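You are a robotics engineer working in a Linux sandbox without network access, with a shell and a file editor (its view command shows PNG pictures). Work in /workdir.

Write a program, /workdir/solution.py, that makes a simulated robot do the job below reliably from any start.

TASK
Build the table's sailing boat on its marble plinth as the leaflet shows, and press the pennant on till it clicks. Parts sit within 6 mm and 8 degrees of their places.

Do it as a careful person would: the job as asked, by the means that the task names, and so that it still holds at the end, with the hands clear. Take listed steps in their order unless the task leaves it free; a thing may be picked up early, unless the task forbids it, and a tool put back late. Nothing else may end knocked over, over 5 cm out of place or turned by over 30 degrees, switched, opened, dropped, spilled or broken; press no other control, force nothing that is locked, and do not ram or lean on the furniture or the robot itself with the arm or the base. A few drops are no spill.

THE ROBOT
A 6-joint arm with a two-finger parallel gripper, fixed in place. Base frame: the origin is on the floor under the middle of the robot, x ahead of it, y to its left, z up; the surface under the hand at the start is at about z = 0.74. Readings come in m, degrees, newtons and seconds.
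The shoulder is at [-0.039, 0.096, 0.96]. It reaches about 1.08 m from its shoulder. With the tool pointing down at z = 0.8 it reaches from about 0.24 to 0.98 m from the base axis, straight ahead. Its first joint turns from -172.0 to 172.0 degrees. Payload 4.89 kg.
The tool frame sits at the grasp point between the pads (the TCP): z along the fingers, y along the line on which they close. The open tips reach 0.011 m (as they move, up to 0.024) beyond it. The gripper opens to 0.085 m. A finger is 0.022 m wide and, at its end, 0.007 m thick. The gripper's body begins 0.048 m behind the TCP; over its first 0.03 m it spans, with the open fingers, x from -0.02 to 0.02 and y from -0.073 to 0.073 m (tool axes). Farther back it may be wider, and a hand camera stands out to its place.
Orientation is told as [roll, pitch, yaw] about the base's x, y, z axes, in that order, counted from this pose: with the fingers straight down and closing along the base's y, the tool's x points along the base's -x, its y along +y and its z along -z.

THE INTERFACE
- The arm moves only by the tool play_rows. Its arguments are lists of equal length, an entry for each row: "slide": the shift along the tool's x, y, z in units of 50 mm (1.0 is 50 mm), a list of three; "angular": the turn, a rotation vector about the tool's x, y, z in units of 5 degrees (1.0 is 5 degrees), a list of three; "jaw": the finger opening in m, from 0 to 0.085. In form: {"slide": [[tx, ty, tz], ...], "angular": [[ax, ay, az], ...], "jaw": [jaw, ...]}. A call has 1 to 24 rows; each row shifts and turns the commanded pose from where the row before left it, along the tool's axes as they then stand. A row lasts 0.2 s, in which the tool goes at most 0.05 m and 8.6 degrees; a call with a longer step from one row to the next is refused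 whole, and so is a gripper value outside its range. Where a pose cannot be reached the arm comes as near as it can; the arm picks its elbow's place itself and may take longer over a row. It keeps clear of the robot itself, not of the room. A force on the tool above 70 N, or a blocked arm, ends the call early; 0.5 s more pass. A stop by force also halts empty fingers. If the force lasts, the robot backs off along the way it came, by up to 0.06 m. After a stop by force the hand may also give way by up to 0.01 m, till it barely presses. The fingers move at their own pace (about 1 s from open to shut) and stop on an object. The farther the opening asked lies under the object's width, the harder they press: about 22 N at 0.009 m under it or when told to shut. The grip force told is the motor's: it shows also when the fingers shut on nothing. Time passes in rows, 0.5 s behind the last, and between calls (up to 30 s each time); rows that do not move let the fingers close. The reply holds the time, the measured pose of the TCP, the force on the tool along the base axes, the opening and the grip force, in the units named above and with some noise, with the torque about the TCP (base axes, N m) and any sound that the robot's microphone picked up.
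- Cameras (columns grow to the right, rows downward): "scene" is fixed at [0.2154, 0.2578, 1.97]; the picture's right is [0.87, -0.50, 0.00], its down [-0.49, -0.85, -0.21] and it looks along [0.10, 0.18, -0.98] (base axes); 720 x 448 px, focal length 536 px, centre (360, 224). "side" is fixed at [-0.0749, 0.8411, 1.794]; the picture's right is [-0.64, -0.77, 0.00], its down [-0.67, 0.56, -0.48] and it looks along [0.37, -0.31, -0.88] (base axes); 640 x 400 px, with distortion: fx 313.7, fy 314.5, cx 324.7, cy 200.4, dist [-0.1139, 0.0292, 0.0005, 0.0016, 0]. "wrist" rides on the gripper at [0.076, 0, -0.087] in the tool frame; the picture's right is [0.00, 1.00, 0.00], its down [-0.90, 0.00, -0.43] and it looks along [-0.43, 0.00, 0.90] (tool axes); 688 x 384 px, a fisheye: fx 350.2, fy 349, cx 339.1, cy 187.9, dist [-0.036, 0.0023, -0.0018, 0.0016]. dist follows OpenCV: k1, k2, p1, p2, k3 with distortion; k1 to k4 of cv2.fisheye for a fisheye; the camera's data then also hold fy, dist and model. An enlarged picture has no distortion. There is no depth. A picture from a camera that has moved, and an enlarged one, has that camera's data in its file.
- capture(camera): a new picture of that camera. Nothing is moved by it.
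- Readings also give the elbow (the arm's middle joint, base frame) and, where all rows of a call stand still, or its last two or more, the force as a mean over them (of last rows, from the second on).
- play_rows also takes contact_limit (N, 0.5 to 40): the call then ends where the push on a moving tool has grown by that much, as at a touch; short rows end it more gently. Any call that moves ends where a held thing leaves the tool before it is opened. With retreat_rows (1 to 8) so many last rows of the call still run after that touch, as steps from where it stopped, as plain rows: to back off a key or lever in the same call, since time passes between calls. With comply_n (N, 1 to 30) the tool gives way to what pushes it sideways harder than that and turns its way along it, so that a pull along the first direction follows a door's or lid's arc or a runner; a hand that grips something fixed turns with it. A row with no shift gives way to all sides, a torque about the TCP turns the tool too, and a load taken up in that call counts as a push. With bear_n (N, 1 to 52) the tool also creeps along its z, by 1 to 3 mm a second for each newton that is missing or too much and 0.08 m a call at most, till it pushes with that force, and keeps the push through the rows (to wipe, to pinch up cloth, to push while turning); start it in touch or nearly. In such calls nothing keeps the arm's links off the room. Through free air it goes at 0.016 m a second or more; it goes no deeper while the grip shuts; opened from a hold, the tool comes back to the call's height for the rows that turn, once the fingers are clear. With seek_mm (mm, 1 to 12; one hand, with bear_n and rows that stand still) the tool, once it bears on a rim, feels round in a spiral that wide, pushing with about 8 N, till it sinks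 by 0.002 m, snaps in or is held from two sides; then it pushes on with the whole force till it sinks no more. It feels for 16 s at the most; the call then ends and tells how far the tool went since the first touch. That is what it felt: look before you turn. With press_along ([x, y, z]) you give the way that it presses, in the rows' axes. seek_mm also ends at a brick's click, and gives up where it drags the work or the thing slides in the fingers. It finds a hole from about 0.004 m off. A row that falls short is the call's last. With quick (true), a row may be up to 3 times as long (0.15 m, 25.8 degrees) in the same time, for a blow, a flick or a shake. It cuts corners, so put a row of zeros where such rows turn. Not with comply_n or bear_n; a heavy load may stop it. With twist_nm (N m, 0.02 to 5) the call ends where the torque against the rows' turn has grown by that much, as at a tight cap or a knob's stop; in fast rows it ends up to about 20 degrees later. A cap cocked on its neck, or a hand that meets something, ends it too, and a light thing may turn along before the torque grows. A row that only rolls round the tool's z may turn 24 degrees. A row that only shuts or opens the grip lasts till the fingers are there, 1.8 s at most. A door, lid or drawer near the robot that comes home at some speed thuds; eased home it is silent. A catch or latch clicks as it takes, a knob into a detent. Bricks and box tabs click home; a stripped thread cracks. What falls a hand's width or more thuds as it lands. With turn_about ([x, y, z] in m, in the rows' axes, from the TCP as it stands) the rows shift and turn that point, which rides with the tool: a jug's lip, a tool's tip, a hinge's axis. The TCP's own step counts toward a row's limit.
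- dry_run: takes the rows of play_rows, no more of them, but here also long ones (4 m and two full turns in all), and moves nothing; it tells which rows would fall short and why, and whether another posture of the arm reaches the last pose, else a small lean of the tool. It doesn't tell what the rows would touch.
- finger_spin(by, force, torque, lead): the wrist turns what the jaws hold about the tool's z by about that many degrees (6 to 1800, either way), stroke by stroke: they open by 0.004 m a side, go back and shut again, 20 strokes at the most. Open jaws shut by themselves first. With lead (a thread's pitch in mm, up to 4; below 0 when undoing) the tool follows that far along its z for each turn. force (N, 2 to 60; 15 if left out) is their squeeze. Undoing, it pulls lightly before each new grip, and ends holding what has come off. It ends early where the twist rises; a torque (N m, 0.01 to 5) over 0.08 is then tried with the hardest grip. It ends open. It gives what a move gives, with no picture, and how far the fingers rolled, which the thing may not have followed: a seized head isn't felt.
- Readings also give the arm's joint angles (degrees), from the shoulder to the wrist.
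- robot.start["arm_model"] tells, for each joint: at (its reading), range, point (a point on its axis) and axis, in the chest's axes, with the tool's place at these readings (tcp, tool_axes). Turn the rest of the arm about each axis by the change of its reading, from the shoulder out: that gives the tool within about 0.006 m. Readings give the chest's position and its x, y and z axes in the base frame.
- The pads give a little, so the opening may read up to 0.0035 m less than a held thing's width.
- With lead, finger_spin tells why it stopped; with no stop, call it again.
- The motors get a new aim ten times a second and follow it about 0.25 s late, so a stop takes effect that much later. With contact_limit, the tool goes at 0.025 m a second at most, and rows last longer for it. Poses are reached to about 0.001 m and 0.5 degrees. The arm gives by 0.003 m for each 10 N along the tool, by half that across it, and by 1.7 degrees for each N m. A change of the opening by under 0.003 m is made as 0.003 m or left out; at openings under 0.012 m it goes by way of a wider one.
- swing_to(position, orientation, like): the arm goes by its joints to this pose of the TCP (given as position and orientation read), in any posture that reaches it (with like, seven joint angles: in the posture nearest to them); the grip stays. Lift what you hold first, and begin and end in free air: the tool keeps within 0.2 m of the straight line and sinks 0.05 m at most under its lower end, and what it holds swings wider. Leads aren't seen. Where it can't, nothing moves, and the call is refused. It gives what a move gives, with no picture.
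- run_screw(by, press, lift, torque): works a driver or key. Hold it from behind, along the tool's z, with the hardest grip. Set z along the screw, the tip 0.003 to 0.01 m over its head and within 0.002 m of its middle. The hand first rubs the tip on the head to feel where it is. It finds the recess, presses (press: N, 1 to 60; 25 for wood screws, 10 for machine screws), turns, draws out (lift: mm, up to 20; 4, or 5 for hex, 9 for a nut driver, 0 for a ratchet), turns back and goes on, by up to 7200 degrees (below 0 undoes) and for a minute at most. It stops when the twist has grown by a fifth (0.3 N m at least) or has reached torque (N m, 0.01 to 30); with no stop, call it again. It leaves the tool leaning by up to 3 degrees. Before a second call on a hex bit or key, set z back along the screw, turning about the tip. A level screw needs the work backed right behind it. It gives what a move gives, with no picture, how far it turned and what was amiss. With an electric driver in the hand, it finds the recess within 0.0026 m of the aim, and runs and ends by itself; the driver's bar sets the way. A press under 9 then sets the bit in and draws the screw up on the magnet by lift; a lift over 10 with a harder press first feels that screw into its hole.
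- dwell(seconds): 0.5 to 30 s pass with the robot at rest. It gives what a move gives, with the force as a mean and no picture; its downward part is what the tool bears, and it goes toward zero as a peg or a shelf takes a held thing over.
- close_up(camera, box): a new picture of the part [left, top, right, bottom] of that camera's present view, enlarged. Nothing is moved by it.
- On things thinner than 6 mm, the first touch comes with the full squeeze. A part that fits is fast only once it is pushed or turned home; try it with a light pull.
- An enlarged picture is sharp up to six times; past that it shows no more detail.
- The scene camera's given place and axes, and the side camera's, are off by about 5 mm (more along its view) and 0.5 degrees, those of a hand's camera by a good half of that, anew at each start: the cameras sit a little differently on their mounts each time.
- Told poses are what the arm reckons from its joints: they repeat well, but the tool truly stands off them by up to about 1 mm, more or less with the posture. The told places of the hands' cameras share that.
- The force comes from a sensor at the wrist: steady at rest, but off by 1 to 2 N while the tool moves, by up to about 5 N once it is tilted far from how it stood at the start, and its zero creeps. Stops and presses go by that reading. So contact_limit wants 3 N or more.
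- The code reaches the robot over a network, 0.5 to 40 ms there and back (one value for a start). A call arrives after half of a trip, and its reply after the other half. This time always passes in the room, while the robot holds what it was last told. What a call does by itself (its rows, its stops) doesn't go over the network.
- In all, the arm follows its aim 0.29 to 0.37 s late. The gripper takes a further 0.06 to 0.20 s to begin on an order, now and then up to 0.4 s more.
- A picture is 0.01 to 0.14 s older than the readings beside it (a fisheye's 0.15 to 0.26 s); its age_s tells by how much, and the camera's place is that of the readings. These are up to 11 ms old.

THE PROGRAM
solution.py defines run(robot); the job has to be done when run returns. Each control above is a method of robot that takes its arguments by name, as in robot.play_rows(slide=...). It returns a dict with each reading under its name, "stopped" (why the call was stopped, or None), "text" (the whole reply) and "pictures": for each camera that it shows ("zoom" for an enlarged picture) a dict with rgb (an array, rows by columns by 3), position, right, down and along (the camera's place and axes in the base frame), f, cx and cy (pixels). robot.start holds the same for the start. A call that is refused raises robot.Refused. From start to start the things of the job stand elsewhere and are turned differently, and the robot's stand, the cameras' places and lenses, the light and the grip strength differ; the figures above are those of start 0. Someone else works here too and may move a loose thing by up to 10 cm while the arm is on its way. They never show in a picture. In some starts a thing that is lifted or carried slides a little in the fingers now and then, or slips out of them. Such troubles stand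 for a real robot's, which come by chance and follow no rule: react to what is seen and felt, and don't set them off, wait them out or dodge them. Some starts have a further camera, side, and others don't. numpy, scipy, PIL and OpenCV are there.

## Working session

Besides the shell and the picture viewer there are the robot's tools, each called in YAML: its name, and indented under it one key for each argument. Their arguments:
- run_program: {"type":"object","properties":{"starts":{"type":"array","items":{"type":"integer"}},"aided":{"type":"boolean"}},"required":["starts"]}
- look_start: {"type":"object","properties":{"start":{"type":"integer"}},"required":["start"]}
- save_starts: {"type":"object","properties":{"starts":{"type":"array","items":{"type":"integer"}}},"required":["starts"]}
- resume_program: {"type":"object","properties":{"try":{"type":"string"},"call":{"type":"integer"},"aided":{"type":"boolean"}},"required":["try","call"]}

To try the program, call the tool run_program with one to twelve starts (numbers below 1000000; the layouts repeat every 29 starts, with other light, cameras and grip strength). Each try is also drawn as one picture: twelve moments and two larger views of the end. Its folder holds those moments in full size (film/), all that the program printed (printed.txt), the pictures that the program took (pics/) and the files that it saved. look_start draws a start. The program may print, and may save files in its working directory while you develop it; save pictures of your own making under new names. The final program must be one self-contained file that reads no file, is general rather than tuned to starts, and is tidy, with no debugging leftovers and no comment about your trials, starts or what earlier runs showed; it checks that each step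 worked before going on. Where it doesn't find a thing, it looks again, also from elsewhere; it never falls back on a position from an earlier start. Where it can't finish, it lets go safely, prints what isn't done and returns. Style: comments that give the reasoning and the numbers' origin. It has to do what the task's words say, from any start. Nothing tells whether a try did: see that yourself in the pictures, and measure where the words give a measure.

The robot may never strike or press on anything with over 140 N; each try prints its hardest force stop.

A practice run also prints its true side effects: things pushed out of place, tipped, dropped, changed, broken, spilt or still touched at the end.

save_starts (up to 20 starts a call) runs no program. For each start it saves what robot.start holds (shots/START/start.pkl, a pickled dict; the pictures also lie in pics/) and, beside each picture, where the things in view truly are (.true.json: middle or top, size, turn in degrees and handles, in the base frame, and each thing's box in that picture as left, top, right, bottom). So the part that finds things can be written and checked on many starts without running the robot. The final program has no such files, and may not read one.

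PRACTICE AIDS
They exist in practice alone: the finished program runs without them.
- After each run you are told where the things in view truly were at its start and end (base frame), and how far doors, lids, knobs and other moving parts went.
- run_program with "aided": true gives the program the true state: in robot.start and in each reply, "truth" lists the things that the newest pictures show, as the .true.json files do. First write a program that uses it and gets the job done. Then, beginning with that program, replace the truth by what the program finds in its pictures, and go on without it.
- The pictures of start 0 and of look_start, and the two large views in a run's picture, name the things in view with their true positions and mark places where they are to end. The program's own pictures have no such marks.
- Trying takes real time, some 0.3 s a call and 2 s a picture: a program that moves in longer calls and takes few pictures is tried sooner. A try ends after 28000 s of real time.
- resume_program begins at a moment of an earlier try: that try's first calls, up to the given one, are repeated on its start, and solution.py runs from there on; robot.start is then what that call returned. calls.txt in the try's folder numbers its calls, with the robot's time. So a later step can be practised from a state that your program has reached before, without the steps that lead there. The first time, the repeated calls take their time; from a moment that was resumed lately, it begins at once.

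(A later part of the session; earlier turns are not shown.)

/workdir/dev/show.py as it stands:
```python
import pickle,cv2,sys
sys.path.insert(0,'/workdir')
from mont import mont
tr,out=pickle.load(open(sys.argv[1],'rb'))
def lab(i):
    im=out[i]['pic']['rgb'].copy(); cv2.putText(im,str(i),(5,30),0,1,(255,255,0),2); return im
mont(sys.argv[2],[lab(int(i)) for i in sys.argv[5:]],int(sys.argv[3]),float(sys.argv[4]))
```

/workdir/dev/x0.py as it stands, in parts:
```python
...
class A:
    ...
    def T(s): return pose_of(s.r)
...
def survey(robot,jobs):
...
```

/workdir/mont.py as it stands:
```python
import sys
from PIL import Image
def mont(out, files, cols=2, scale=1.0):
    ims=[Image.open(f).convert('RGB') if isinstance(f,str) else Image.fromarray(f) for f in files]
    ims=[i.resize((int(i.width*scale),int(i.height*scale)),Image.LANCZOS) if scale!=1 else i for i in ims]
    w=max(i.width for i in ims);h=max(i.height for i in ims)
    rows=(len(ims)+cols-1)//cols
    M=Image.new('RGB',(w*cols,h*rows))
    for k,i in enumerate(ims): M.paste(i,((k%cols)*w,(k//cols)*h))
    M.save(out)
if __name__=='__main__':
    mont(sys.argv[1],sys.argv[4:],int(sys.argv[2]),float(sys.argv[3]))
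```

View /workdir/v/a.png

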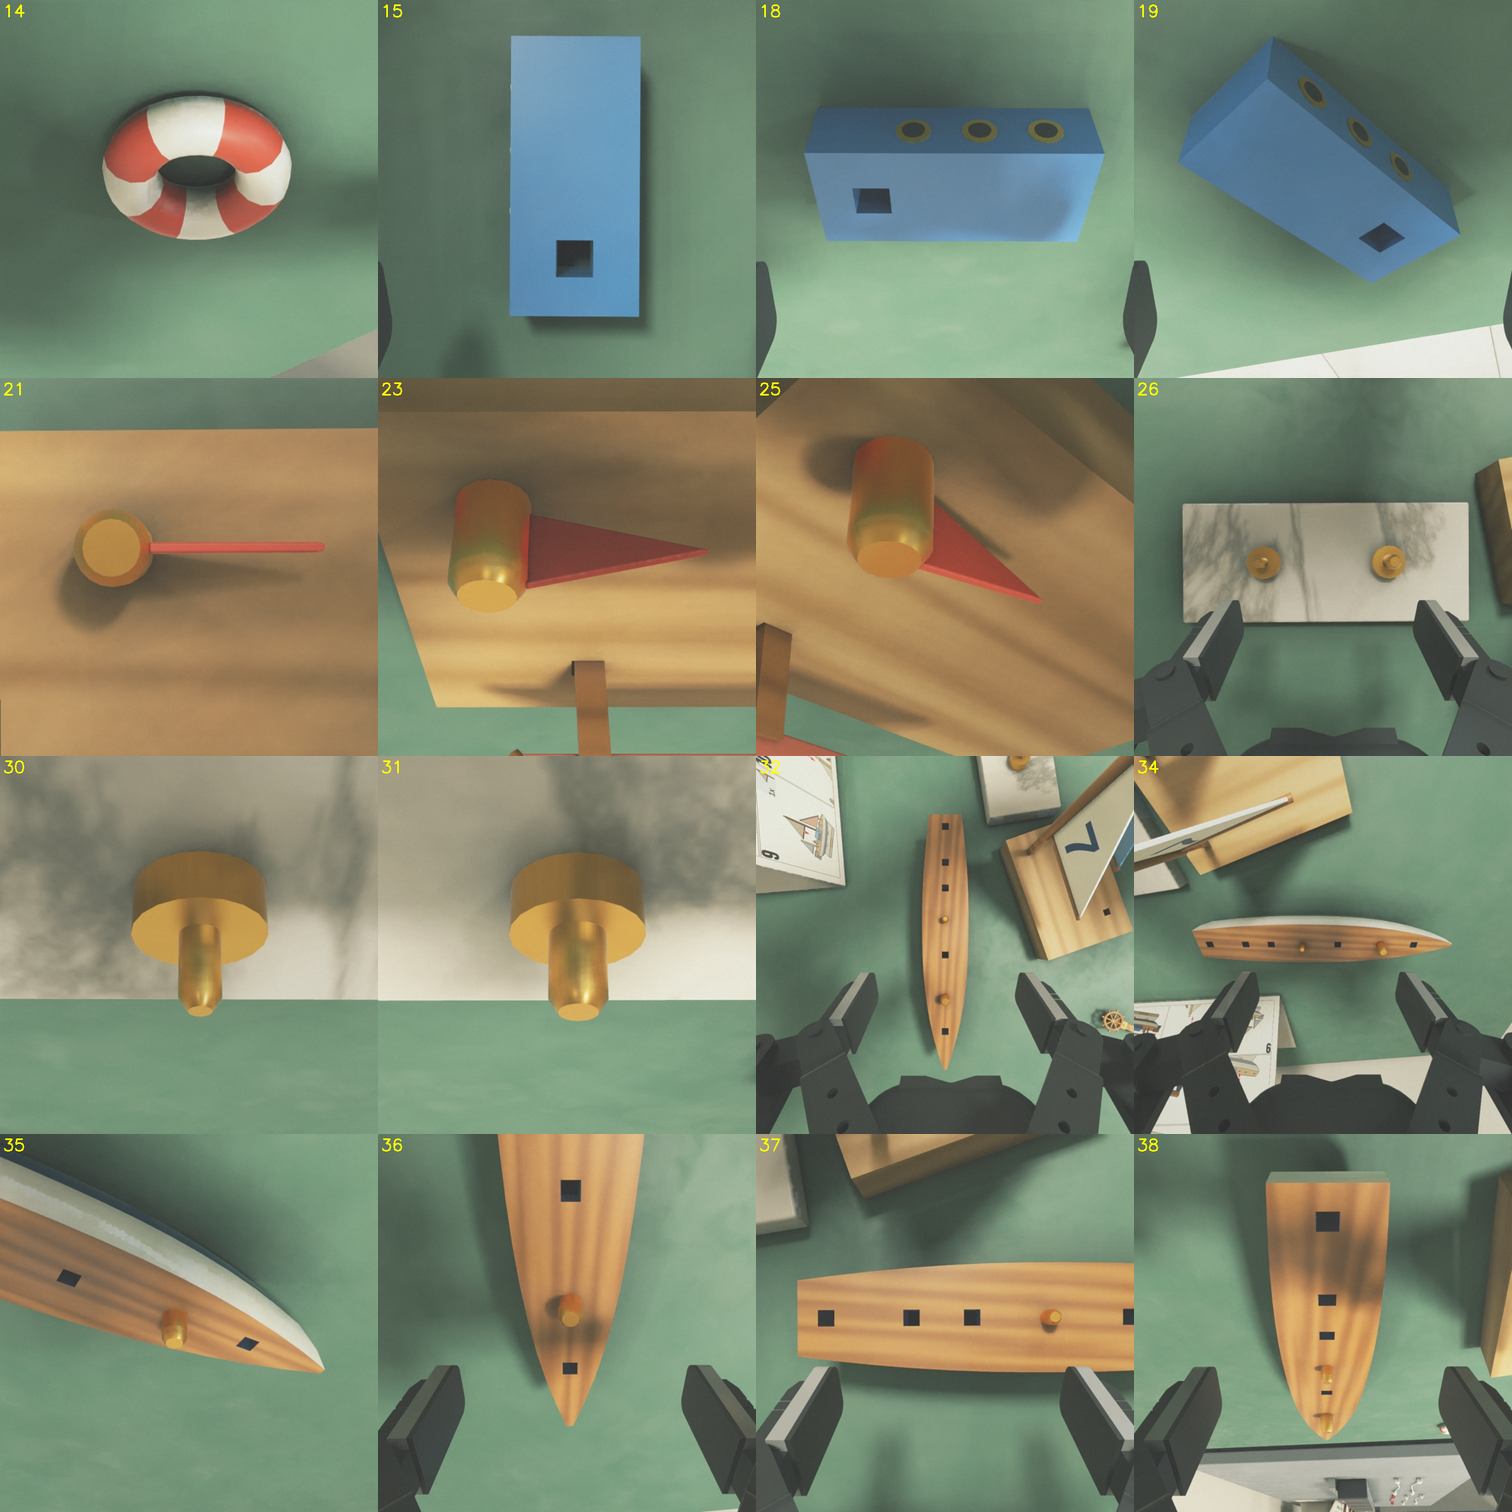

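View /workdir/v/b.png

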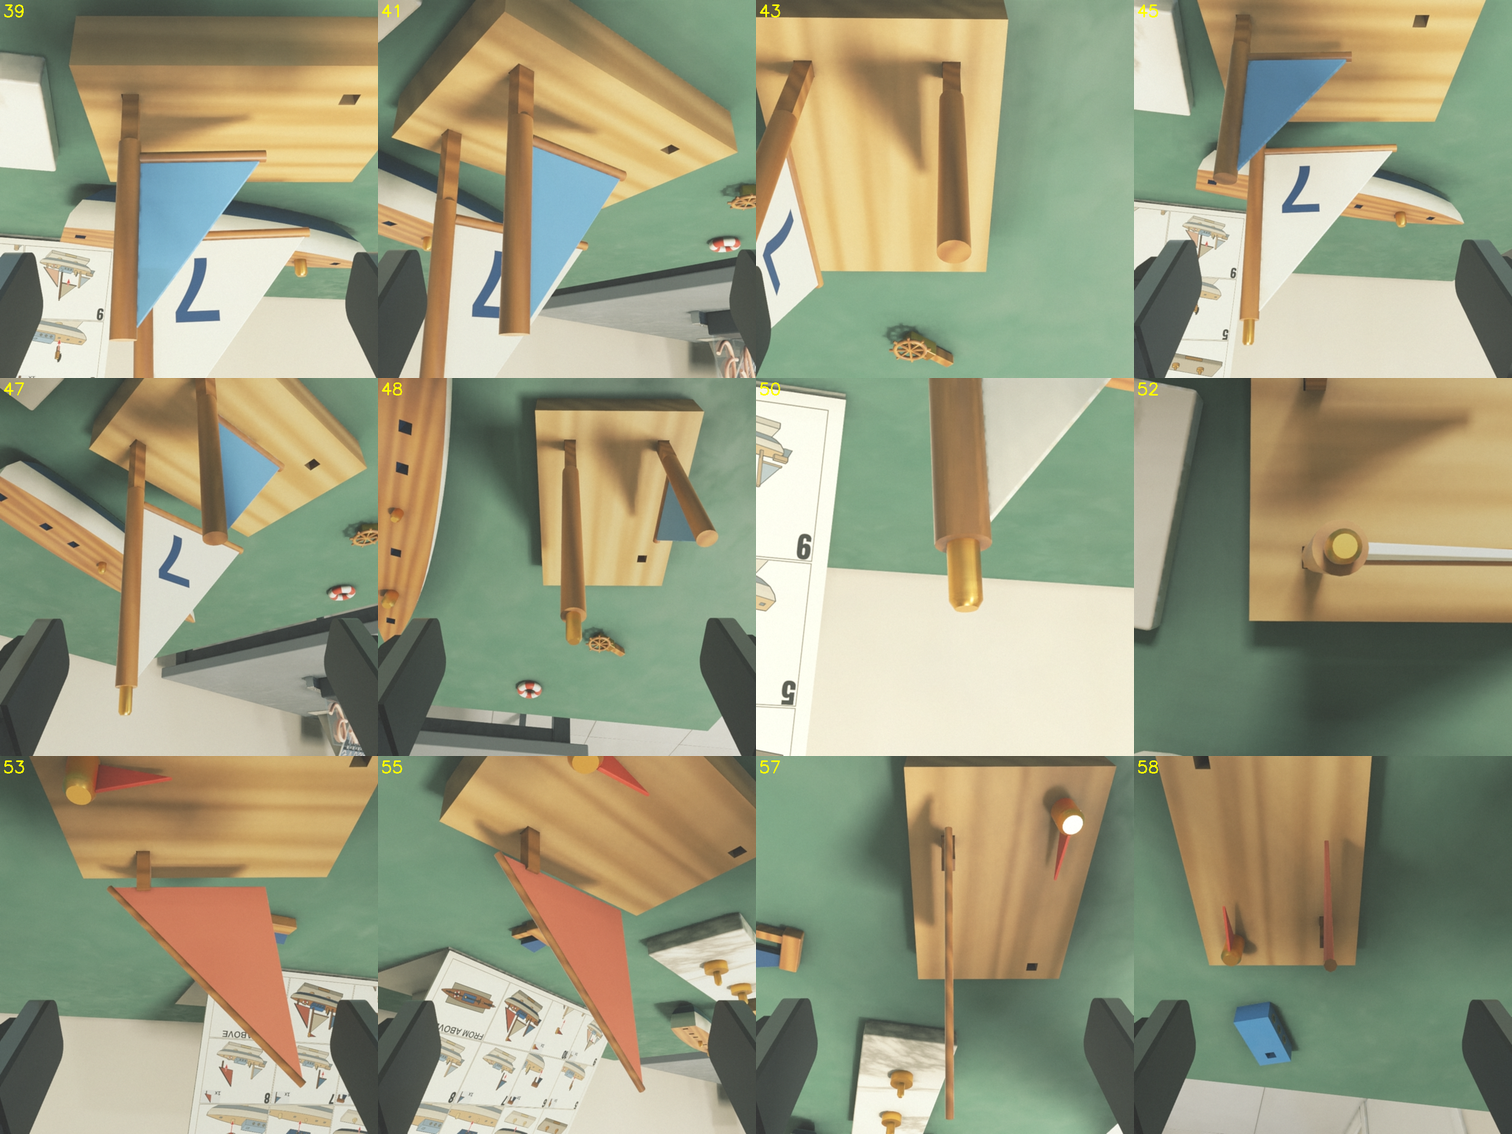

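```bash
cd /workdir
mkdir -p src; cat > src/10_geometry.py <<'E'
# --------------------------------------------------------------------------- geometry
# Poses are 4 x 4 matrices, lengths are metres, and angles are degrees.

UP = np.array([0.0, 0.0, 1.0])


def pose(position=(0, 0, 0), rotation=None):
    result = np.eye(4)
    result[:3, 3] = position
    if rotation is not None:
        result[:3, :3] = rotation
    return result


def turn(axis, degrees):
    """A pure rotation about "x", "y", "z" or a unit vector."""
    if isinstance(axis, str):
        axis = np.eye(3)["xyz".index(axis)]
    return pose(rotation=cv2.Rodrigues(np.radians(degrees) * np.asarray(axis, float))[0])


def nudge(step):
    """The pose for six numbers: a shift and a rotation vector in radians."""
    return pose(step[:3], cv2.Rodrigues(np.array(step[3:6], float))[0])


def as_step(transform):
    """The inverse of nudge."""
    return np.r_[transform[:3, 3], Rotation.from_matrix(transform[:3, :3]).as_rotvec()]


def inverse(transform):
    back = transform[:3, :3].T
    return pose(-back @ transform[:3, 3], back)


def apply(transform, points):
    return np.asarray(points, float) @ transform[:3, :3].T + transform[:3, 3]


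def shifted(transform, shift):
    """The same pose, moved along the base axes."""
    return pose(transform[:3, 3] + shift, transform[:3, :3])


def unit(vectors):
    vectors = np.asarray(vectors, float)
    return vectors / np.maximum(np.linalg.norm(vectors, axis=-1, keepdims=True), 1e-12)


def angle_between(first, second):
    return float(np.degrees(np.arccos(np.clip(unit(first) @ unit(second), -1, 1))))


def difference(first, second):
    """The distance and the angle between two poses."""
    cosine = (np.trace(first[:3, :3].T @ second[:3, :3]) - 1) / 2
    return (float(np.linalg.norm(first[:3, 3] - second[:3, 3])),
            float(np.degrees(np.arccos(np.clip(cosine, -1, 1)))))


def between(first, second, share):
    """The pose that lies the given share of the straight way from one pose to another."""
    swing = as_step(inverse(first) @ second)[3:] * share
    return pose(first[:3, 3] * (1 - share) + second[:3, 3] * share,
                first[:3, :3] @ cv2.Rodrigues(swing)[0])


def heading(transform):
    return float(np.degrees(np.arctan2(transform[1, 0], transform[0, 0])))


def levelled(transform):
    """The upright pose with the same place and heading."""
    return pose(transform[:3, 3]) @ turn("z", heading(transform))


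E
cat > src/20_shapes.py <<'E'
# --------------------------------------------------------------------------- shapes
# Every thing is a union of painted convex solids, given by their corners in millimetres.

# Typical colours in the cameras' pictures. Only their differences are used, so that a colour
# cast or another exposure does not matter.
PAINTS = {
    "table": (112, 150, 118), "wood": (195, 138, 82), "pine": (210, 165, 95),
    "brass": (195, 148, 62), "hole": (52, 52, 56), "blue": (85, 140, 195),
    "navy": (68, 96, 135), "red": (195, 78, 62), "orange": (205, 112, 84),
    "white": (218, 215, 203), "marble": (188, 182, 167), "hand": (52, 57, 55),
}
PAINT = {name: index for index, name in enumerate(PAINTS)}


def box(x, y, z):
    return np.array([(a, b, c) for a in x for b in y for c in z], float)


def rounded_box(x, y, z, radius):
    """A box whose edges are rounded, with three facets to the quarter circle."""
    core = box(*[(low + radius, high - radius) for low, high in (x, y, z)])
    side, slant = radius, radius * np.sqrt(0.5)
    bumps = np.array([(side, 0, 0), (0, side, 0), (0, 0, side), (slant, slant, 0),
                      (slant, 0, slant), (0, slant, slant)])
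    outward = np.sign(core - core.mean(0))
    return (core[:, None] + outward[:, None] * bumps).reshape(-1, 3)


def lathe(profile, x=0.0, sides=20):
    """An upright round solid at the given x, from (z, radius) pairs."""
    angles = np.arange(sides) * 2 * np.pi / sides
    return np.array([(x + r * np.cos(a), r * np.sin(a), z) for z, r in profile for a in angles])


def rod(start, end, radius, sides=12):
    start, end = np.array(start, float), np.array(end, float)
    along = unit(end - start)
    first = unit(np.cross(along, (0.3, 1.0, 0.0) if abs(along[1]) < 0.9 else (1.0, 0.0, 0.0)))
    angles = np.arange(sides)[:, None] * 2 * np.pi / sides
    ring = radius * (np.cos(angles) * first + np.sin(angles) * np.cross(along, first))
    return np.vstack([start + ring, end + ring])


def plate(outline, thickness):
    """A flat piece in the boat's middle plane, from (x, z) corners."""
    return np.array([(x, y, z) for x, z in outline for y in (-thickness / 2, thickness / 2)])


def ring_pieces(radius, tube, count, sides=12):
    """A torus round z, as convex pieces."""
    around = np.arange(sides) * 2 * np.pi / sides
    reach, height = radius + tube * np.cos(around), tube * np.sin(around)
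    cuts = [np.c_[reach * np.cos(a), reach * np.sin(a), height]
            for a in np.arange(count + 1) * 2 * np.pi / count]
    return [np.vstack(pair) for pair in zip(cuts, cuts[1:])]


def square_hole(x, y, z, width):
    """The mouth of a hole, as a dark patch that stands a hair above the surface."""
    return box((x - width / 2, x + width / 2), (y - width / 2, y + width / 2), (z - 1, z + 0.03))


class Shape:
    """Painted convex solids, with what is needed to cast rays and to draw outlines."""

    def __init__(self, solids):
        corners, planes, edges, self.first_plane = [], [], [], []
        corner_count = plane_count = 0
        for number, (points, _) in enumerate(solids):
            hull = ConvexHull(points / 1000)
            _, kept, face = np.unique(np.round(hull.equations, 5) + 0.0, axis=0,
                                      return_index=True, return_inverse=True)
            face = face.ravel() + plane_count
            for one, triangle in enumerate(hull.simplices):
                for opposite, other in enumerate(hull.neighbors[one]):
                    if face[one] < face[other]:
                        ends = np.delete(triangle, opposite) + corner_count
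                        edges.append((*ends, face[one], face[other], number))
            self.first_plane.append(plane_count)
            corners.append(hull.points)
            planes.append(hull.equations[kept])
            corner_count += len(points)
            plane_count += len(kept)
        self.solids = corners
        self.corners = np.vstack(corners)
        self.planes = np.vstack(planes)
        self.edges = np.array(edges)
        self.paints = np.array([PAINT[paint] for _, paint in solids])
        self.low, self.high = self.corners.min(0), self.corners.max(0)
        self.middle = (self.low + self.high) / 2
        self.radius = float(np.linalg.norm(self.corners - self.middle, axis=1).max())

    def cast(self, origin, rays):
        """For unit rays in the shape's frame: how far each goes, and which solid it meets."""
        reach, solid = np.full(len(rays), np.inf), np.zeros(len(rays), int)
        to_middle = self.middle - origin
        near = np.flatnonzero(to_middle @ to_middle - (rays @ to_middle) ** 2 < self.radius ** 2)
        gap = -(self.planes[:, :3] @ origin + self.planes[:, 3])
        for begin in range(0, len(near), 2000):
            chosen = near[begin:begin + 2000]
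            slope = rays[chosen] @ self.planes[:, :3].T
            slope[slope == 0] = 1e-12
            meets = gap / slope
            enter = np.maximum.reduceat(np.where(slope < 0, meets, -np.inf), self.first_plane, 1)
            leave = np.minimum.reduceat(np.where(slope > 0, meets, np.inf), self.first_plane, 1)
            enter[(enter >= leave) | (enter < 0)] = np.inf
            reach[chosen], solid[chosen] = enter.min(1), enter.argmin(1)
        return reach, solid

    def rim(self, eye):
        """The edges that bound each solid as seen from a point in the shape's frame."""
        facing = self.planes[:, :3] @ eye + self.planes[:, 3] > 0
        return self.edges[facing[self.edges[:, 2]] != facing[self.edges[:, 3]]]

    @cached_property
    def cloud(self):
        """Points on the outside, about 3 mm apart (more on large things), for clearances."""
        spacing = max(0.003, self.radius / 35)
        found = []
        for points in self.solids:
            for a, b, c in points[ConvexHull(points).simplices]:
                steps = int(np.linalg.norm([b - a, c - a, c - b], axis=1).max() / spacing) + 1
                i, j = np.triu_indices(steps + 1)
                found.append(a + np.outer(i, b - a) / steps + np.outer(j - i, c - a) / steps)
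        found = np.vstack(found)
        return found[np.unique(np.round(found / spacing), axis=0, return_index=True)[1]]


E
cat > dev/params.py <<'E'
import numpy as np
def make(g):
    globals().update({k:v for k,v in g.items() if not k.startswith('__')})
def tenon(top,depth,w=8,ch=1.5,cw=1.0):
    h=w/2
    return np.vstack([box((-h,h),(-h,h),(top,-depth+ch)),box((-h+cw,h-cw),(-h+cw,h-cw),(-depth,))])
def wheel(p):
    S=[(tenon(0,22,p['tw'],p['ch'],p['cw']),'wood'),(rounded_box((-p['px'],p['px']),(-p['py'],p['py']),(p['p0'],p['ph']),p['pr']),'brass')]
    c=np.array([p['wx'],0,p['wz']])
    for q in ring_pieces(p['R'],p['r'],16,8): S.append((q[:,[2,0,1]]+c,'wood'))
    for a in np.arange(4)*np.pi/4:
        d=p['sl']*np.array([0,np.cos(a),np.sin(a)]); S.append((rod(c-d,c+d,p['sr'],6),'wood'))
    return S
def rudder(p):
    return [(tenon(p['b0'],p['td'],p['tw']),'wood'),(rounded_box((p['x0'],p['x1']),(-p['y'],p['y']),(p['b0'],p['b1']),p['br']),'wood'),
      (plate([(p['f'],p['b0']),(p['a0'],p['b0']),(p['a1'],p['lo']),(p['f1'],p['lo'])],p['th']),'navy')]
def buoy(p):
    return [(q+[0,0,p['r']],'red' if k//3%2==0 else 'white') for k,q in enumerate(ring_pieces(p['R'],p['r'],24,14))]
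def cabin(p):
    return [(box((p['x0'],p['x1']),(-p['y'],p['y']),(0,p['h'])),'blue'),(square_hole(0,0,p['h'],p['hw']),'hole')]
def pennant(p):
    return [(lathe([(0,p['r']),(p['h0'],p['r']),(p['h'],p['rt'])]),'brass'),(plate([(-p['r']+.5,p['z0']),(-p['r']+.5,p['z1']),(p['xt'],p['zt'])],p['th']),'red')]
def plinth(p):
    S=[(rounded_box((-p['x'],p['x']),(-p['y'],p['y']),(0,p['h']),p['br']),'marble'),(box((-p['nx'],p['nx']),(-p['y']-.4,-p['y']+1),(p['n0'],p['n1'])),'brass')]
    for x,r,rt in((p['xa'],p['ra'],p['rta']),(p['xf'],p['rf'],p['rtf'])):
        S+=[(lathe([(p['h'],p['cr']),(p['ch'],p['cr'])],x),'brass'),(lathe([(p['ch'],r),(p['t0'],r),(p['t'],rt)],x),'brass')]
    return S
XS=[-160,-140,-120,-100,-80,-60,-40,-20,0,20,40,60,80,100,120,140,160]
def hull(p):
    def level(z,s,xs=1): return np.array([(x*xs,sg*p['w%d'%k]*s,z) for k,x in enumerate([p['xs']]+XS[1:-1]+[p['xb']]) for sg in(-1,1)])
    S=[(np.vstack([level(0,1),level(-p['dk'],1)]),'wood'),(np.vstack([level(-p['dk'],1),level(-p['zm'],p['sm'],p['xm'])]),'white'),(np.vstack([level(-p['zm'],p['sm'],p['xm']),level(-p['H'],p['sb'],p['xk'])]),'navy')]
    for k in range(5): S.append((square_hole(p['h%d'%k],0,0,p['hw']),'hole'))
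    S+=[(lathe([(0,p['cr']),(p['c0'],p['cr']),(p['c1'],p['crt'])],p['cx']),'brass'),(lathe([(0,p['br']),(p['b0'],p['br']),(p['b1'],p['brt'])],p['bx']),'brass')]
    return S
def masted(p,paint):
    S=[(tenon(p['t'],p['td'],p['tw']),'wood'),(lathe([(p['t'],p['r']),(p['h'],p['r'])]),'wood'),(rod((-p['r']+1,0,p['bz']),(p['bx'],0,p['bz']),p['br']),'wood'),
       (plate([(-p['r']+.3,p['s0']),(p['sx'],p['s0']),(-p['r']+.3,p['s1'])],p['th']),paint)]
    if 'pr' in p: S.append((lathe([(p['h'],p['pr']),(p['p0'],p['pr']),(p['p1'],p['prt'])]),'brass'))
    return S
def mizzen(p): return masted(p,'blue')
def main(p): return masted(p,'white')
def jib(p):
    return [(tenon(p['t'],p['td'],p['tw']),'wood'),(rod((p['x0'],0,p['z0']),(p['x1'],0,p['z1']),p['r']),'wood'),(plate([(p['ax'],p['s0']),(p['cx'],p['s0']),(p['hx'],p['hz'])],p['th']),'orange')]
def block(p):
    return [(box((-p['x'],p['x']),(-p['y'],p['y']),(0,p['h'])),'pine'),(square_hole(p['hx'],p['hy'],p['h'],p['hw']),'hole')]
P=dict(
 wheel=dict(tw=8,ch=1.5,cw=1,px=6,py=6,p0=0,ph=27,pr=1,wx=-8.5,wz=24,R=12,r=1.4,sl=16,sr=1),
 rudder=dict(td=22,tw=8,b0=0,b1=15,x0=-34,x1=8,y=6,br=1.5,f=-20,f1=-20,a0=-34,a1=-46,lo=-28,th=4),
 buoy=dict(R=12.5,r=5.5),
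 cabin=dict(x0=-62,x1=16,y=18,h=20,hw=10),
 pennant=dict(r=7.5,h0=19,h=22,rt=5.5,z0=5,z1=20,xt=-42.5,zt=13,th=2),
 plinth=dict(x=120,y=50,h=20,br=1.5,nx=35,n0=3,n1=17,xa=-50,xf=50,ra=5.5,rf=4,rta=4,rtf=2.5,cr=13,ch=30,t0=43,t=46),
 hull=dict(xs=-160,xb=160,dk=1,zm=26,sm=.92,xm=.96,H=46,sb=.6,xk=.8,hw=9,h0=-145,h1=-100,h2=-68,h3=15,h4=110,cx=-25,cr=4.5,c0=9,c1=12,crt=3,bx=70,br=6,b0=13,b1=16,brt=4,
   **{'w%d'%k:w for k,w in enumerate([20,22.8,25,26.6,27.9,28.7,29,29,28.8,28,26.5,24.3,21.5,17.8,13.3,7.8,1.3])}),
 mizzen=dict(td=22,tw=8,t=22,r=5.5,h=115,bz=32,bx=-64.5,br=2.5,s0=34,sx=-62,s1=112,th=2),
 main=dict(td=22,tw=8,t=42,r=5.5,h=164,bz=55,bx=-100.5,br=2.5,s0=57,sx=-98,s1=161,th=2,pr=3.5,p0=176,p1=178,prt=2.3),
 jib=dict(td=22,tw=8,t=22,x0=20,z0=21,x1=-78,z1=142,r=2.2,ax=19,s0=22,cx=-68,hx=-77,hz=141,th=2),
 block=dict(x=85,y=60,h=30,hx=-68,hy=-38,hw=9))
E
cat > src/00_head.py <<'E'
from functools import cached_property

import cv2
import numpy as np
from scipy.spatial import ConvexHull, cKDTree
from scipy.spatial.transform import Rotation

E
cat > src/40_fit.py <<'E'
# --------------------------------------------------------------------------- fitting outlines

def tone(rgb):
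    """Colours as two log ratios, which shadows hardly change, and a weakened brightness."""
    logs = np.log(np.asarray(rgb, np.float32) + 8)
    return np.stack([logs[..., 0] - logs[..., 1], logs[..., 2] - logs[..., 1],
                     0.35 * logs.mean(-1)], -1)


TONES = tone(list(PAINTS.values()))


class Picture:
    """An undistorted picture; `mount` is the pose of the camera as the robot tells it."""

    def __init__(self, data, tool=None, jaw=None):
        self.rgb = np.asarray(data["rgb"])[..., :3].astype(np.float32)
        axes = np.array([data["right"], data["down"], data["along"]], float).T
        self.mount = pose(data["position"], Rotation.from_matrix(axes).as_matrix())
        self.camera = self.mount
        self.focus = float(data["f"])
        # The told centre counts from the picture's corner, array indices from a pixel's middle.
        self.centre = np.array([data["cx"], data["cy"]], float) - 0.5
        self.size = np.array(self.rgb.shape[1::-1])
        self.tool, self.jaw = tool, jaw

    @property
    def eye(self):
        return self.camera[:3, 3]

    def project(self, points, camera=None):
        local = apply(inverse(self.camera if camera is None else camera), points)
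        return local[..., :2] / np.maximum(local[..., 2:], 1e-4) * self.focus + self.centre

    def rays(self, pixels):
        flat = (np.asarray(pixels, float) - self.centre) / self.focus
        return unit(np.c_[flat, np.ones(len(flat))]) @ self.camera[:3, :3].T

    def contains(self, pixels, border=0):
        return np.all((pixels >= border) & (pixels <= self.size - 1 - border), axis=-1)

    def sample(self, pixels, image=None):
        """Colours at a two-dimensional array of pixel places."""
        return cv2.remap(self.rgb if image is None else image, pixels.astype(np.float32), None,
                         cv2.INTER_LINEAR, borderMode=cv2.BORDER_REPLICATE)

    def trace(self, pixels, bodies):
        """What these pixels should show: the distance, the body, its solid and its paint."""
        rays = self.rays(pixels)
        reach = np.full(len(rays), np.inf)
        body, solid = np.full(len(rays), -1), np.zeros(len(rays), int)
        paint = np.full(len(rays), PAINT["table"])
        for number, (shape, place) in enumerate(bodies):
            far, which = shape.cast(apply(inverse(place), self.eye), rays @ place[:3, :3])
            nearer = far < reach
            reach[nearer], body[nearer], solid[nearer] = far[nearer], number, which[nearer]
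            paint[nearer] = shape.paints[which[nearer]]
        return reach, body, solid, paint


class Outline:
    """Points on the visible paint borders of a shape, and where one picture shows them."""

    def __init__(self, picture, shape, place, others=(), count=500):
        self.picture = picture
        edges = shape.rim(apply(inverse(place), picture.eye))
        ends = apply(place, shape.corners[edges[:, :2]])
        in_front = np.all((ends - picture.eye) @ picture.camera[:3, 2] > 0.01, axis=1)
        edges, ends = edges[in_front], ends[in_front]
        flat = picture.project(ends)
        lengths = np.minimum(np.linalg.norm(flat[:, 1] - flat[:, 0], axis=1), 3000) + 1e-9
        total = np.r_[0, np.cumsum(lengths)]
        marks = np.arange(1.0, total[-1], np.clip(total[-1] / (2 * count), 2.0, 8.0))
        index = np.searchsorted(total, marks) - 1
        share = ((marks - total[index]) / lengths[index])[:, None]
        edges, flat = edges[index], flat[index]
        points = shape.corners[edges[:, 0]] * (1 - share) + shape.corners[edges[:, 1]] * share
        pixels = picture.project(apply(place, points))
        normals = unit(flat[:, 1] - flat[:, 0])[:, ::-1] * (1, -1)

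        # A ray to each side of a point tells whether it is in sight, and between which paints.
        keep = picture.contains(pixels, 4)
        edges, share, points, pixels, normals = (
            array[keep] for array in (edges, share, points, pixels, normals))
        bodies = [(shape, place), *others]
        sides = [picture.trace(pixels + 1.2 * sign * normals, bodies) for sign in (-1, 1)]
        own = [(body == 0) & (solid == edges[:, 4]) for _, body, solid, _ in sides]
        normals[own[1]] *= -1
        inside = shape.paints[edges[:, 4]]
        outside = np.where(own[1], sides[0][3], sides[1][3])
        beyond = np.where(own[1], sides[0][0], sides[1][0])
        distance = np.linalg.norm(apply(place, points) - picture.eye, axis=1)
        contrast = TONES[outside] - TONES[inside]
        keep = ((own[0] != own[1]) & (beyond > distance - 0.0012) & (outside != PAINT["hand"])
                & (np.linalg.norm(contrast, axis=1) > 0.2))
        self.edges, self.share, self.points = edges[keep], share[keep], points[keep]
        self.pixels, self.normals = pixels[keep], normals[keep]
        self.contrast = contrast[keep]
        self.scale = distance[keep] / picture.focus
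        self.found = self.pixels
        self.weight = np.zeros(len(self.points))

    def search(self, width):
        """Looks for each border up to `width` metres to either side of where it should be."""
        count = len(self.points)
        if count == 0:
            return self
        span = max(3.0, width / np.median(self.scale))
        step = max(0.5, span / 40)
        offsets = np.arange(-span - 3, span + 3.01, step)
        lines = self.pixels[:, None] + offsets[:, None] * self.normals[:, None]
        along = (self.normals[:, ::-1] * (1, -1))[:, None]
        colours = sum(self.picture.sample(lines + k * along) for k in (-1.5, 0, 1.5)) / 3
        colours = gaussian_filter1d(colours, max(1.0, 0.7 / step), axis=1, mode="nearest")
        lag = max(1, round(1.5 / step))
        change = tone(np.roll(colours, -lag, 1)) - tone(np.roll(colours, lag, 1))
        size = np.linalg.norm(self.contrast, axis=1)
        match = np.einsum("nsc,nc->ns", change, self.contrast / size[:, None] ** 2)
        score = np.minimum(match, 0.35 + 0.3 * match) * (1 - 0.6 * (offsets / span) ** 2)
        score[:, np.abs(offsets) > span] = 0
        score[~self.picture.contains(lines, 2)] = 0
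        rows, best = np.arange(count), np.clip(score.argmax(1), 2 * lag, len(offsets) - 2 * lag - 1)

        # Ratios shift a blurred border toward its dark side; the plain colours' slope does not.
        jump = unit(colours[rows, best + lag] - colours[rows, best - lag])
        slope = np.einsum("nsc,nc->ns", np.gradient(colours, axis=1), jump)
        peak = np.where(np.abs(np.arange(len(offsets)) - best[:, None]) <= lag, slope, -1).argmax(1)
        peak = np.clip(peak, 1, len(offsets) - 2)
        before, top, after = (slope[rows, peak + k] for k in (-1, 0, 1))
        fine = np.clip((after - before) / np.maximum(2 * (2 * top - before - after), 1e-6), -1, 1)
        self.found = self.pixels + (offsets[peak] + fine * step)[:, None] * self.normals
        self.weight = np.clip((match[rows, best] - 0.1) / 0.25, 0, 1)
        return self

    def misfit(self, place, camera=None):
        """How far, in metres, each point lies off its border with the shape at this place."""
        pixels = self.picture.project(apply(place, self.points), camera)
        return np.sum((pixels - self.found) * self.normals, axis=1) * self.scale


E
sed -i 's/^from scipy.spatial import/from scipy.ndimage import gaussian_filter1d\nfrom scipy.spatial import/' src/00_head.py
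cat > dev/meas.py <<'E'
import sys,pickle,json,time,os
sys.path[:0]=['/workdir','/workdir/dev']
for f in ('00_head','10_geometry','20_shapes','40_fit'): exec(open(f'/workdir/src/{f}.py').read())
import params; params.make(globals()); P=params.P
from mont import mont
def draw(pic,bodies,only=None):
    im=pic.rgb.astype(np.uint8).copy()
    for k,(sh,pl) in enumerate(bodies):
        if only is not None and k not in only: continue
        o=Outline(pic,sh,pl,bodies[:k]+bodies[k+1:])
        for p in o.pixels: cv2.circle(im,tuple(np.round(p*8).astype(int)),8,(255,0,255),-1,cv2.LINE_AA,3)
    return im
def initial(tr):
    out={}
    def at(name,shape,R=None):
        t=tr[name]; M=turn('z',t['yaw'])@(np.eye(4) if R is None else R)
        return pose(t['centre'])@M@pose(-shape.middle)
    S={k:Shape(getattr(params,k)(P[k])) for k in P}
    out['wheel']=at('steering wheel',S['wheel'],turn('y',90))
    out['rudder']=at('boat rudder',S['rudder'],turn('x',90))
    for k,n in dict(buoy='red lifebuoy',cabin='blue cabin',pennant='red pennant',plinth='marble plinth',hull='boat hull',mizzen='blue mizzen sail',main='white main sail',jib='orange jib sail',block='sail block').items(): out[k]=at(n,S[k])
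    out['block2']=out['block'].copy(); out['block2']=pose([.63,.181,.74])@turn('z',-33)
    S['block2']=S['block']
    return S,out
if __name__=='__main__':
    tr,V=pickle.load(open('/workdir/runs/004_start0/survey.pkl','rb'))
    S,X=initial(tr)
    B=[(S[k],X[k]) for k in S]
    t=time.time()
    mont('/workdir/v/a.png',[draw(Picture(V[i]['pic']),B) for i in (0,7,14,18,23,29,32,35,39,45,50,53)],4,.6); print(time.time()-t)
E
python3 dev/meas.py
```

```text
1.478250503540039
```

View /workdir/v/a.png

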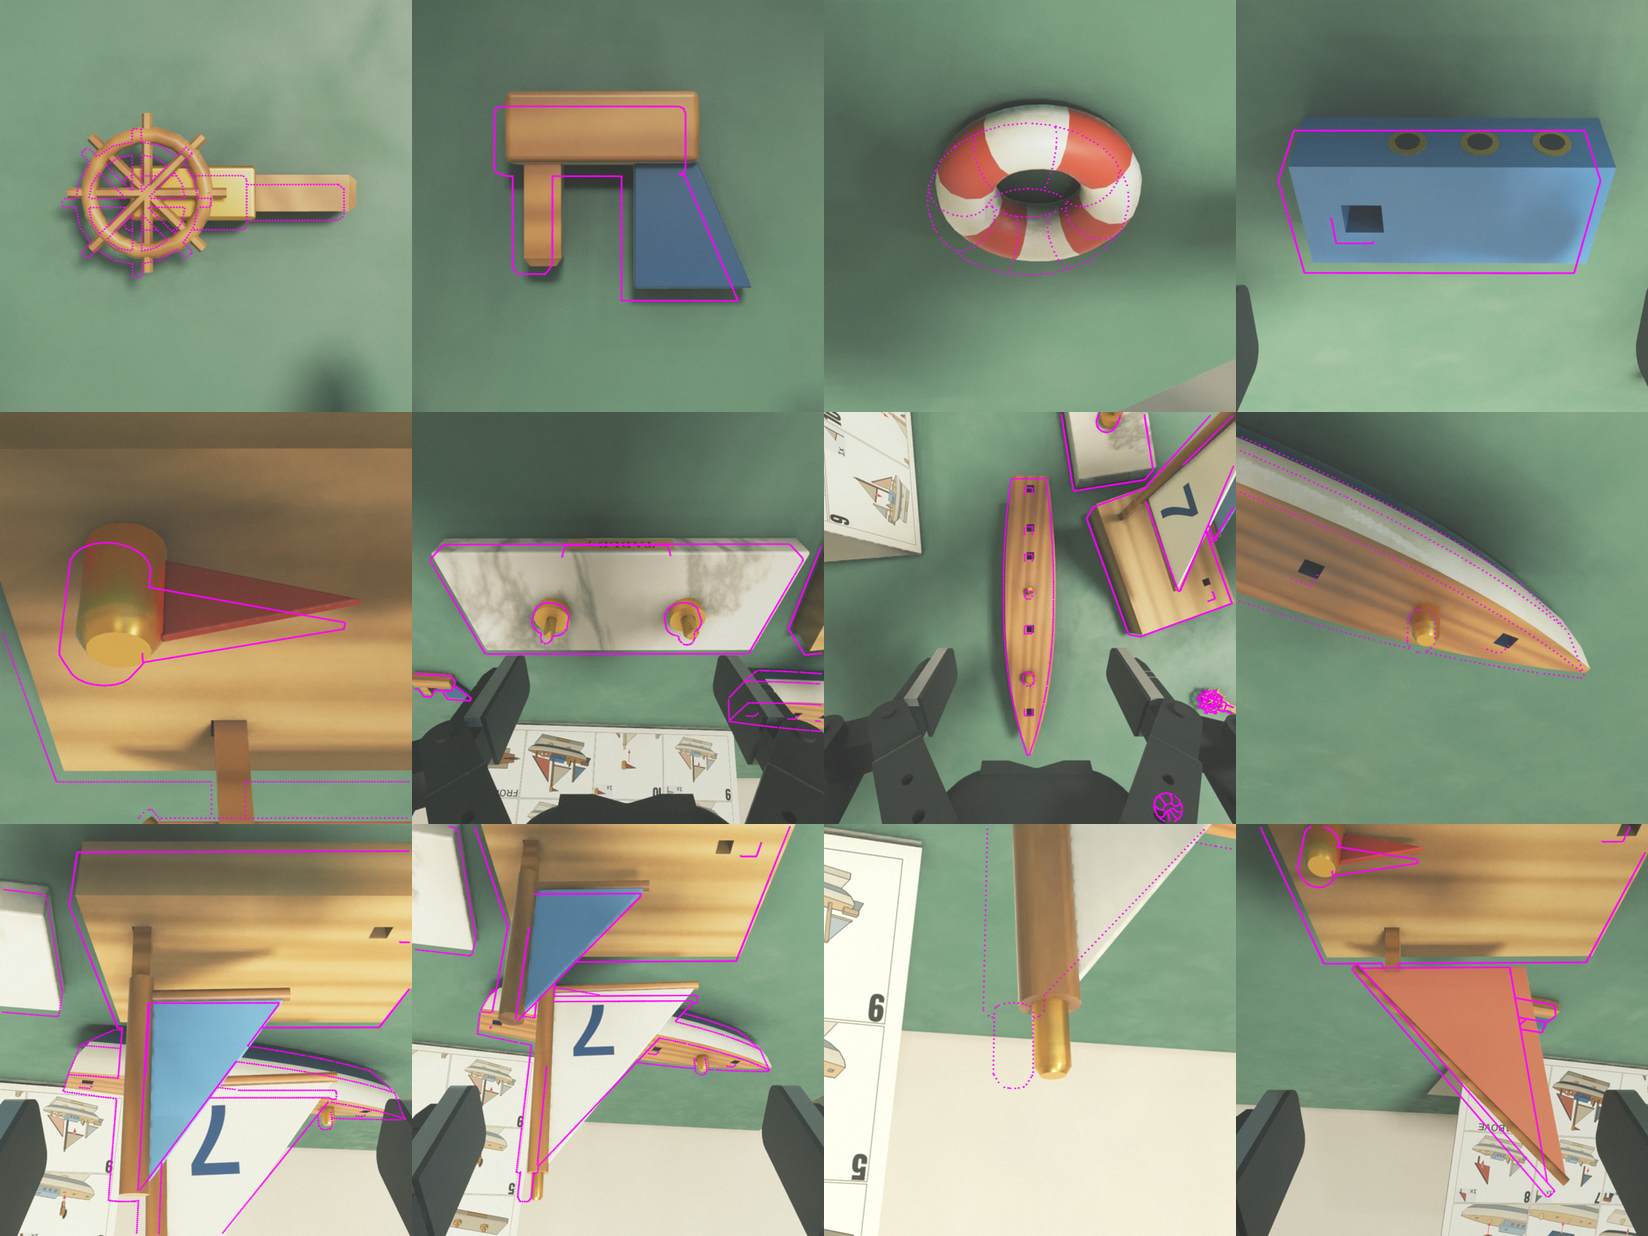

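```bash
cd /workdir; sed -i 's/(z - 1, z + 0.03))/(z + 0.01, z + 0.04))/' src/20_shapes.py
cat > src/30_hand.py <<'E'
def finger_reach(jaw):
    """How far the tips stand beyond the TCP. They swing on links, from 0.011 m when open to
    0.024 m when shut, and an arc of radius 0.057 m passes through these two figures."""
    sine = jaw / 2 / 0.057 - 0.096
    return 0.024 - 0.057 * (1 - np.sqrt(1 - sine ** 2))


@lru_cache(maxsize=None)
def hand_shape(jaw_mm):
    """The hand as its camera sees it, a little too large, to mask what it hides."""
    half, tip = jaw_mm / 2, finger_reach(jaw_mm / 1000) * 1000
    solids = [box((-39, 39), (-40, 40), (-140, -62))]
    for side in (-1, 1):
        flip = (1, side, 1)
        solids.append(box((-12.5, 12.5), (half - 1.5, half + 9), (tip - 40, tip + 1.5)) * flip)
        solids.append(np.vstack([box((-15, 15), (half + 4, half + 14), (tip - 20,)),
                                 box((-16, 16), (half - 2, half + 32), (tip - 58, tip - 40))]) * flip)
        solids.append(np.vstack([box((-21, 21), (half - 2, half + 14), (tip - 46, tip - 34)),
                                 box((-21, 21), (4, 22), (-85, -70))]) * flip)
        solids.append(np.vstack([box((-15, 15), (half + 15, half + 33), (tip - 58, tip - 42)),
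                                 box((-15, 15), (30, 70), (-100, -80))]) * flip)
    return Shape([(points, "hand") for points in solids])


E
sed -i 's/import cached_property/import cached_property, lru_cache/' src/00_head.py; sed -i "s/'20_shapes',/'20_shapes','30_hand',/" dev/meas.py
cat > dev/bundle.py <<'E'
from meas import *
import scipy.sparse as sp, scipy.sparse.linalg as spl
def bundle(V,S,X,keys,rounds,E=None,D=None,fix={},assoc=None,flat=()):
    pics=[Picture(v['pic']) for v in V]
    E=np.eye(4) if E is None else E; D=[np.eye(4) for _ in V] if D is None else D
    base=lambda k:k.rstrip('2') if k.rstrip('2') in P and k not in P else k
    P0={k:dict(v) for k,v in P.items()}
    for width,shape_free in rounds:
        for k in X: S[k]=Shape(getattr(params,base(k))(P[base(k)]))
        obs=[]
        for i,(p,v) in enumerate(zip(pics,V)):
            p.camera=p.mount@E@D[i]
            for k in assoc(v):
                others=[(S[j],X[j]) for j in X if j!=k]+[(hand_shape(round(v.get('jaw',85))),v['T'])]
                o=Outline(p,S[k],X[k],others,350).search(width)
                if len(o.points): obs.append((i,k,o))
        idx={};n=6
        for k in keys: idx[k]=n;n+=6
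        for i in range(len(V)): idx[i]=n;n+=6
        dC={}
        if shape_free:
            for k in {base(k) for k in keys}:
                for a in P[k]:
                    if a in fix.get(k,()): continue
                    q=dict(P[k]);q[a]+=.01; dC[k,a]=(np.vstack([s for s,_ in getattr(params,k)(q)])/1000-S[k].corners)/.01; idx[k,a]=n;n+=1
        for it in range(3):
            H=np.zeros((n,n));g=np.zeros(n);allr=[]
            for i,k,o in obs:
                cam=pics[i].mount@E@D[i]; r=o.misfit(X[k],cam); J=[];cols=[]
                for a in range(6):
                    e=np.zeros(6);e[a]=1e-6;N=nudge(e)
                    jc=(o.misfit(X[k],cam@N)-r)/1e-6
                    J+=[jc,jc,(o.misfit(X[k]@N,cam)-r)/1e-6];cols+=[a,idx[i]+a,idx[k]+a]
                pts=o.points;o.d={}
                for (kk,a),d in dC.items():
                    if kk==base(k):
                        o.d[a]=d[o.edges[:,0]]*(1-o.share)+d[o.edges[:,1]]*o.share
                        o.points=pts+o.d[a]*.01; J.append((o.misfit(X[k],cam)-r)/.01);cols.append(idx[kk,a])
                o.points=pts
                J=np.array(J).T; c=np.maximum(width/5,.5*o.scale)
                w=o.weight/(1+(r/c)**2)**2/np.maximum(1e-4,c)**2/8
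                H[np.ix_(cols,cols)]+=J.T@(J*w[:,None]);g[cols]+=J.T@(w*r);allr.append(r[o.weight>.5])
            def prior(j,val,s): H[j,j]+=1/s**2;g[j]+=val/s**2
            for a in range(6):
                prior(a,as_step(E)[a],.003 if a<3 else .006)
                for i in range(len(V)): prior(idx[i]+a,as_step(D[i])[a],.0003 if a<3 else .0007)
                for k in keys: prior(idx[k]+a,0,.003 if a<3 else .05)
            for (k,a) in dC: prior(idx[k,a],P[k][a]-P0[k][a],2.)
            s=-np.linalg.solve(H,g); E=E@nudge(s[:6])
            for k in keys: X[k]=X[k]@nudge(s[idx[k]:idx[k]+6])
            for i in range(len(V)): D[i]=D[i]@nudge(s[idx[i]:idx[i]+6])
            for (k,a) in dC: P[k][a]+=s[idx[k,a]]
            for i,k,o in obs:
                for a,d in o.d.items(): o.points=o.points+d*s[idx[base(k),a]]
        allr=np.concatenate(allr);print(width,'median |r| mm',np.median(abs(allr))*1e3,'E',np.round(as_step(E)*1e3,2),flush=True)
    for i,p in enumerate(pics): p.camera=p.mount@E@D[i]
    sd=np.sqrt(np.diag(np.linalg.inv(H)))
    for k in sorted({base(k) for k in keys}): print(k,' '.join('%s=%.2f%s'%(a,P[k][a],'?' if (k,a) in idx and sd[idx[k,a]]>.4 else '') for a in P[k]))
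    for k in keys: print(k,np.round(X[k][:3,3],4),np.round(Rotation.from_matrix(X[k][:3,:3]).as_euler('ZYX',degrees=True),1))
    print('view sd',np.round(np.std([as_step(d) for d in D],0)*1e3,2))
    return pics,E,D
if __name__=='__main__':
    tr,V=pickle.load(open('/workdir/runs/004_start0/survey.pkl','rb'))
    S,X=initial(tr); X['buoy']=X['buoy']@turn('z',-22.5)
    m={'steering wheel':['wheel'],'boat rudder':['rudder'],'red lifebuoy':['buoy'],'blue cabin':['cabin'],'red pennant':['pennant','block2'],'marble plinth':['plinth'],'boat hull':['hull'],'blue mizzen sail':['mizzen','block','main'],'white main sail':['main','mizzen','block'],'orange jib sail':['jib','block2','pennant']}
    fix=dict(hull=['h3'],cabin=[],wheel=['p0'],rudder=['b0'],mizzen=['td','tw'],main=['td','tw'],jib=['td','tw'])
    pics,E,D=bundle(V,S,X,list(X),[(.006,0),(.005,0),(.005,1),(.004,1),(.003,1),(.002,1),(.0012,1),(.0008,1),(.0005,1)],fix=fix,assoc=lambda v:m[v['name']],E=nudge([-.002,.002,0,0,0,0])*1)
    pickle.dump((P,X,E,D),open('/workdir/dev/b1.pkl','wb'))
    for k in X: S[k]=Shape(getattr(params,k.rstrip('2'))(P[k.rstrip('2')]))
    B=[(S[k],X[k]) for k in S]
    mont('/workdir/v/a.png',[draw(pics[i],B+[(hand_shape(85),V[i]['T'])]) for i in (3,9,14,18,23,30,32,35,39,45,50,53)],4,.6)
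E
cd dev; time python3 bundle.py
```

```text
0.006 median |r| mm 0.10704836714585853 E [-2.26  2.45  2.62 -1.09  0.67  0.85]
0.005 median |r| mm 0.08514202521347178 E [-2.26  2.51  2.72 -0.83  0.67  0.73]
0.005 median |r| mm 0.05189219625909437 E [-2.24  2.49  2.76 -0.87  0.54  0.76]
0.004 median |r| mm 0.045173094011531995 E [-2.25  2.5   2.71 -0.83  0.56  0.83]
0.003 median |r| mm 0.041068966369781176 E [-2.25  2.52  2.71 -0.79  0.58  0.88]
0.002 median |r| mm 0.03635677380681976 E [-2.27  2.54  2.67 -0.73  0.63  0.89]
0.0012 median |r| mm 0.03175379871510938 E [-2.28  2.54  2.67 -0.75  0.7   0.91]
0.0008 median |r| mm 0.028336392161859594 E [-2.28  2.55  2.67 -0.74  0.69  0.97]
0.0005 median |r| mm 0.026957995417114394 E [-2.28  2.54  2.67 -0.75  0.7   1.01]
block x=85.01 y=60.02 h=30.02 hx=-70.92 hy=-35.00 hw=8.55
buoy R=12.69 r=5.36
cabin x0=-61.99 x1=16.03 y=18.03 h=20.01 hw=10.26
hull xs=-160.69? xb=159.40? dk=-0.13 zm=25.60? sm=0.95 xm=0.93 H=46.00? sb=0.60 xk=0.69 hw=8.56 h0=-145.56? h1=-100.58 h2=-68.57 h3=15.00 h4=110.64? cx=-25.43? cr=4.03 c0=8.89? c1=11.85? crt=2.78? bx=69.31 br=5.95 b0=12.72? b1=16.09? brt=4.03? w0=20.06 w1=22.68 w2=24.80 w3=26.52 w4=27.80 w5=28.64 w6=29.04 w7=29.07 w8=28.82 w9=28.19 w10=27.01 w11=25.11 w12=22.40 w13=18.87 w14=14.29 w15=8.63 w16=2.00
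jib td=22.00 tw=8.00 t=22.00? x0=23.83? z0=24.01? x1=-80.93? z1=138.97? r=2.07 ax=21.20? s0=22.73? cx=-69.57? hx=-78.53? hz=140.27? th=2.39
main td=22.00 tw=8.00 t=42.23? r=5.47 h=166.55? bz=51.77? bx=-99.90 br=2.93 s0=55.04? sx=-96.58 s1=162.34? th=2.51 pr=3.19 p0=176.16? p1=178.92? prt=3.12
mizzen td=22.00 tw=8.00 t=22.00? r=5.47 h=114.25? bz=32.66? bx=-64.50? br=1.68? s0=36.54? sx=-60.37 s1=109.55? th=2.49
pennant r=7.50 h0=18.69 h=21.99 rt=5.45 z0=3.23 z1=19.64 xt=-40.99 zt=11.85 th=1.94
plinth x=120.00 y=50.00 h=19.88 br=1.58 nx=35.00 n0=3.55 n1=17.00? xa=-49.98 xf=50.03 ra=5.48 rf=4.00 rta=3.63 rtf=2.16 cr=12.98 ch=29.94 t0=42.95 t=45.97
rudder td=22.46 tw=8.05 b0=0.00 b1=15.43 x0=-33.94 x1=7.97 y=5.94 br=1.37 f=-19.83 f1=-20.04 a0=-34.12 a1=-45.88 lo=-27.53 th=4.32
wheel tw=8.08 ch=1.43 cw=0.86 px=5.91 py=5.97 p0=0.00 ph=27.38 pr=0.87 wx=-8.04 wz=23.52 R=12.55 r=1.83 sl=17.00 sr=1.13
wheel [0.0464 0.6686 0.7453] [-103.2   89.9 -117. ]
rudder [0.676  0.3595 0.7455] [-52.9  -0.1  89.8]
buoy [0.0233 0.8207 0.7397] [-77.2   0.4   0.1]
cabin [0.8079 0.0377 0.7393] [-19.2   0.1  -0. ]
pennant [0.6603 0.1187 0.7694] [-33.    0.1  -0.1]
plinth [0.4274 0.428  0.7393] [-45.1   0.   -0. ]
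hull [0.3266 0.7251 0.7853] [125.9  -0.    0. ]
mizzen [0.2664 0.503  0.7701] [-34.5  -1.2  -0. ]
main [0.3061 0.5605 0.7676] [-34.5  -2.3  -0.1]
jib [0.6768 0.1914 0.7718] [-33.1   0.   -0. ]
block [0.2372 0.5654 0.7393] [-34.5  -0.   -0.1]
block2 [0.6291 0.1808 0.7393] [-33.    0.   -0.1]
view sd [0.08 0.1  0.11 0.15 0.17 0.14]
real	0m11.375s
user	0m18.652s
sys	0m0.439s
```

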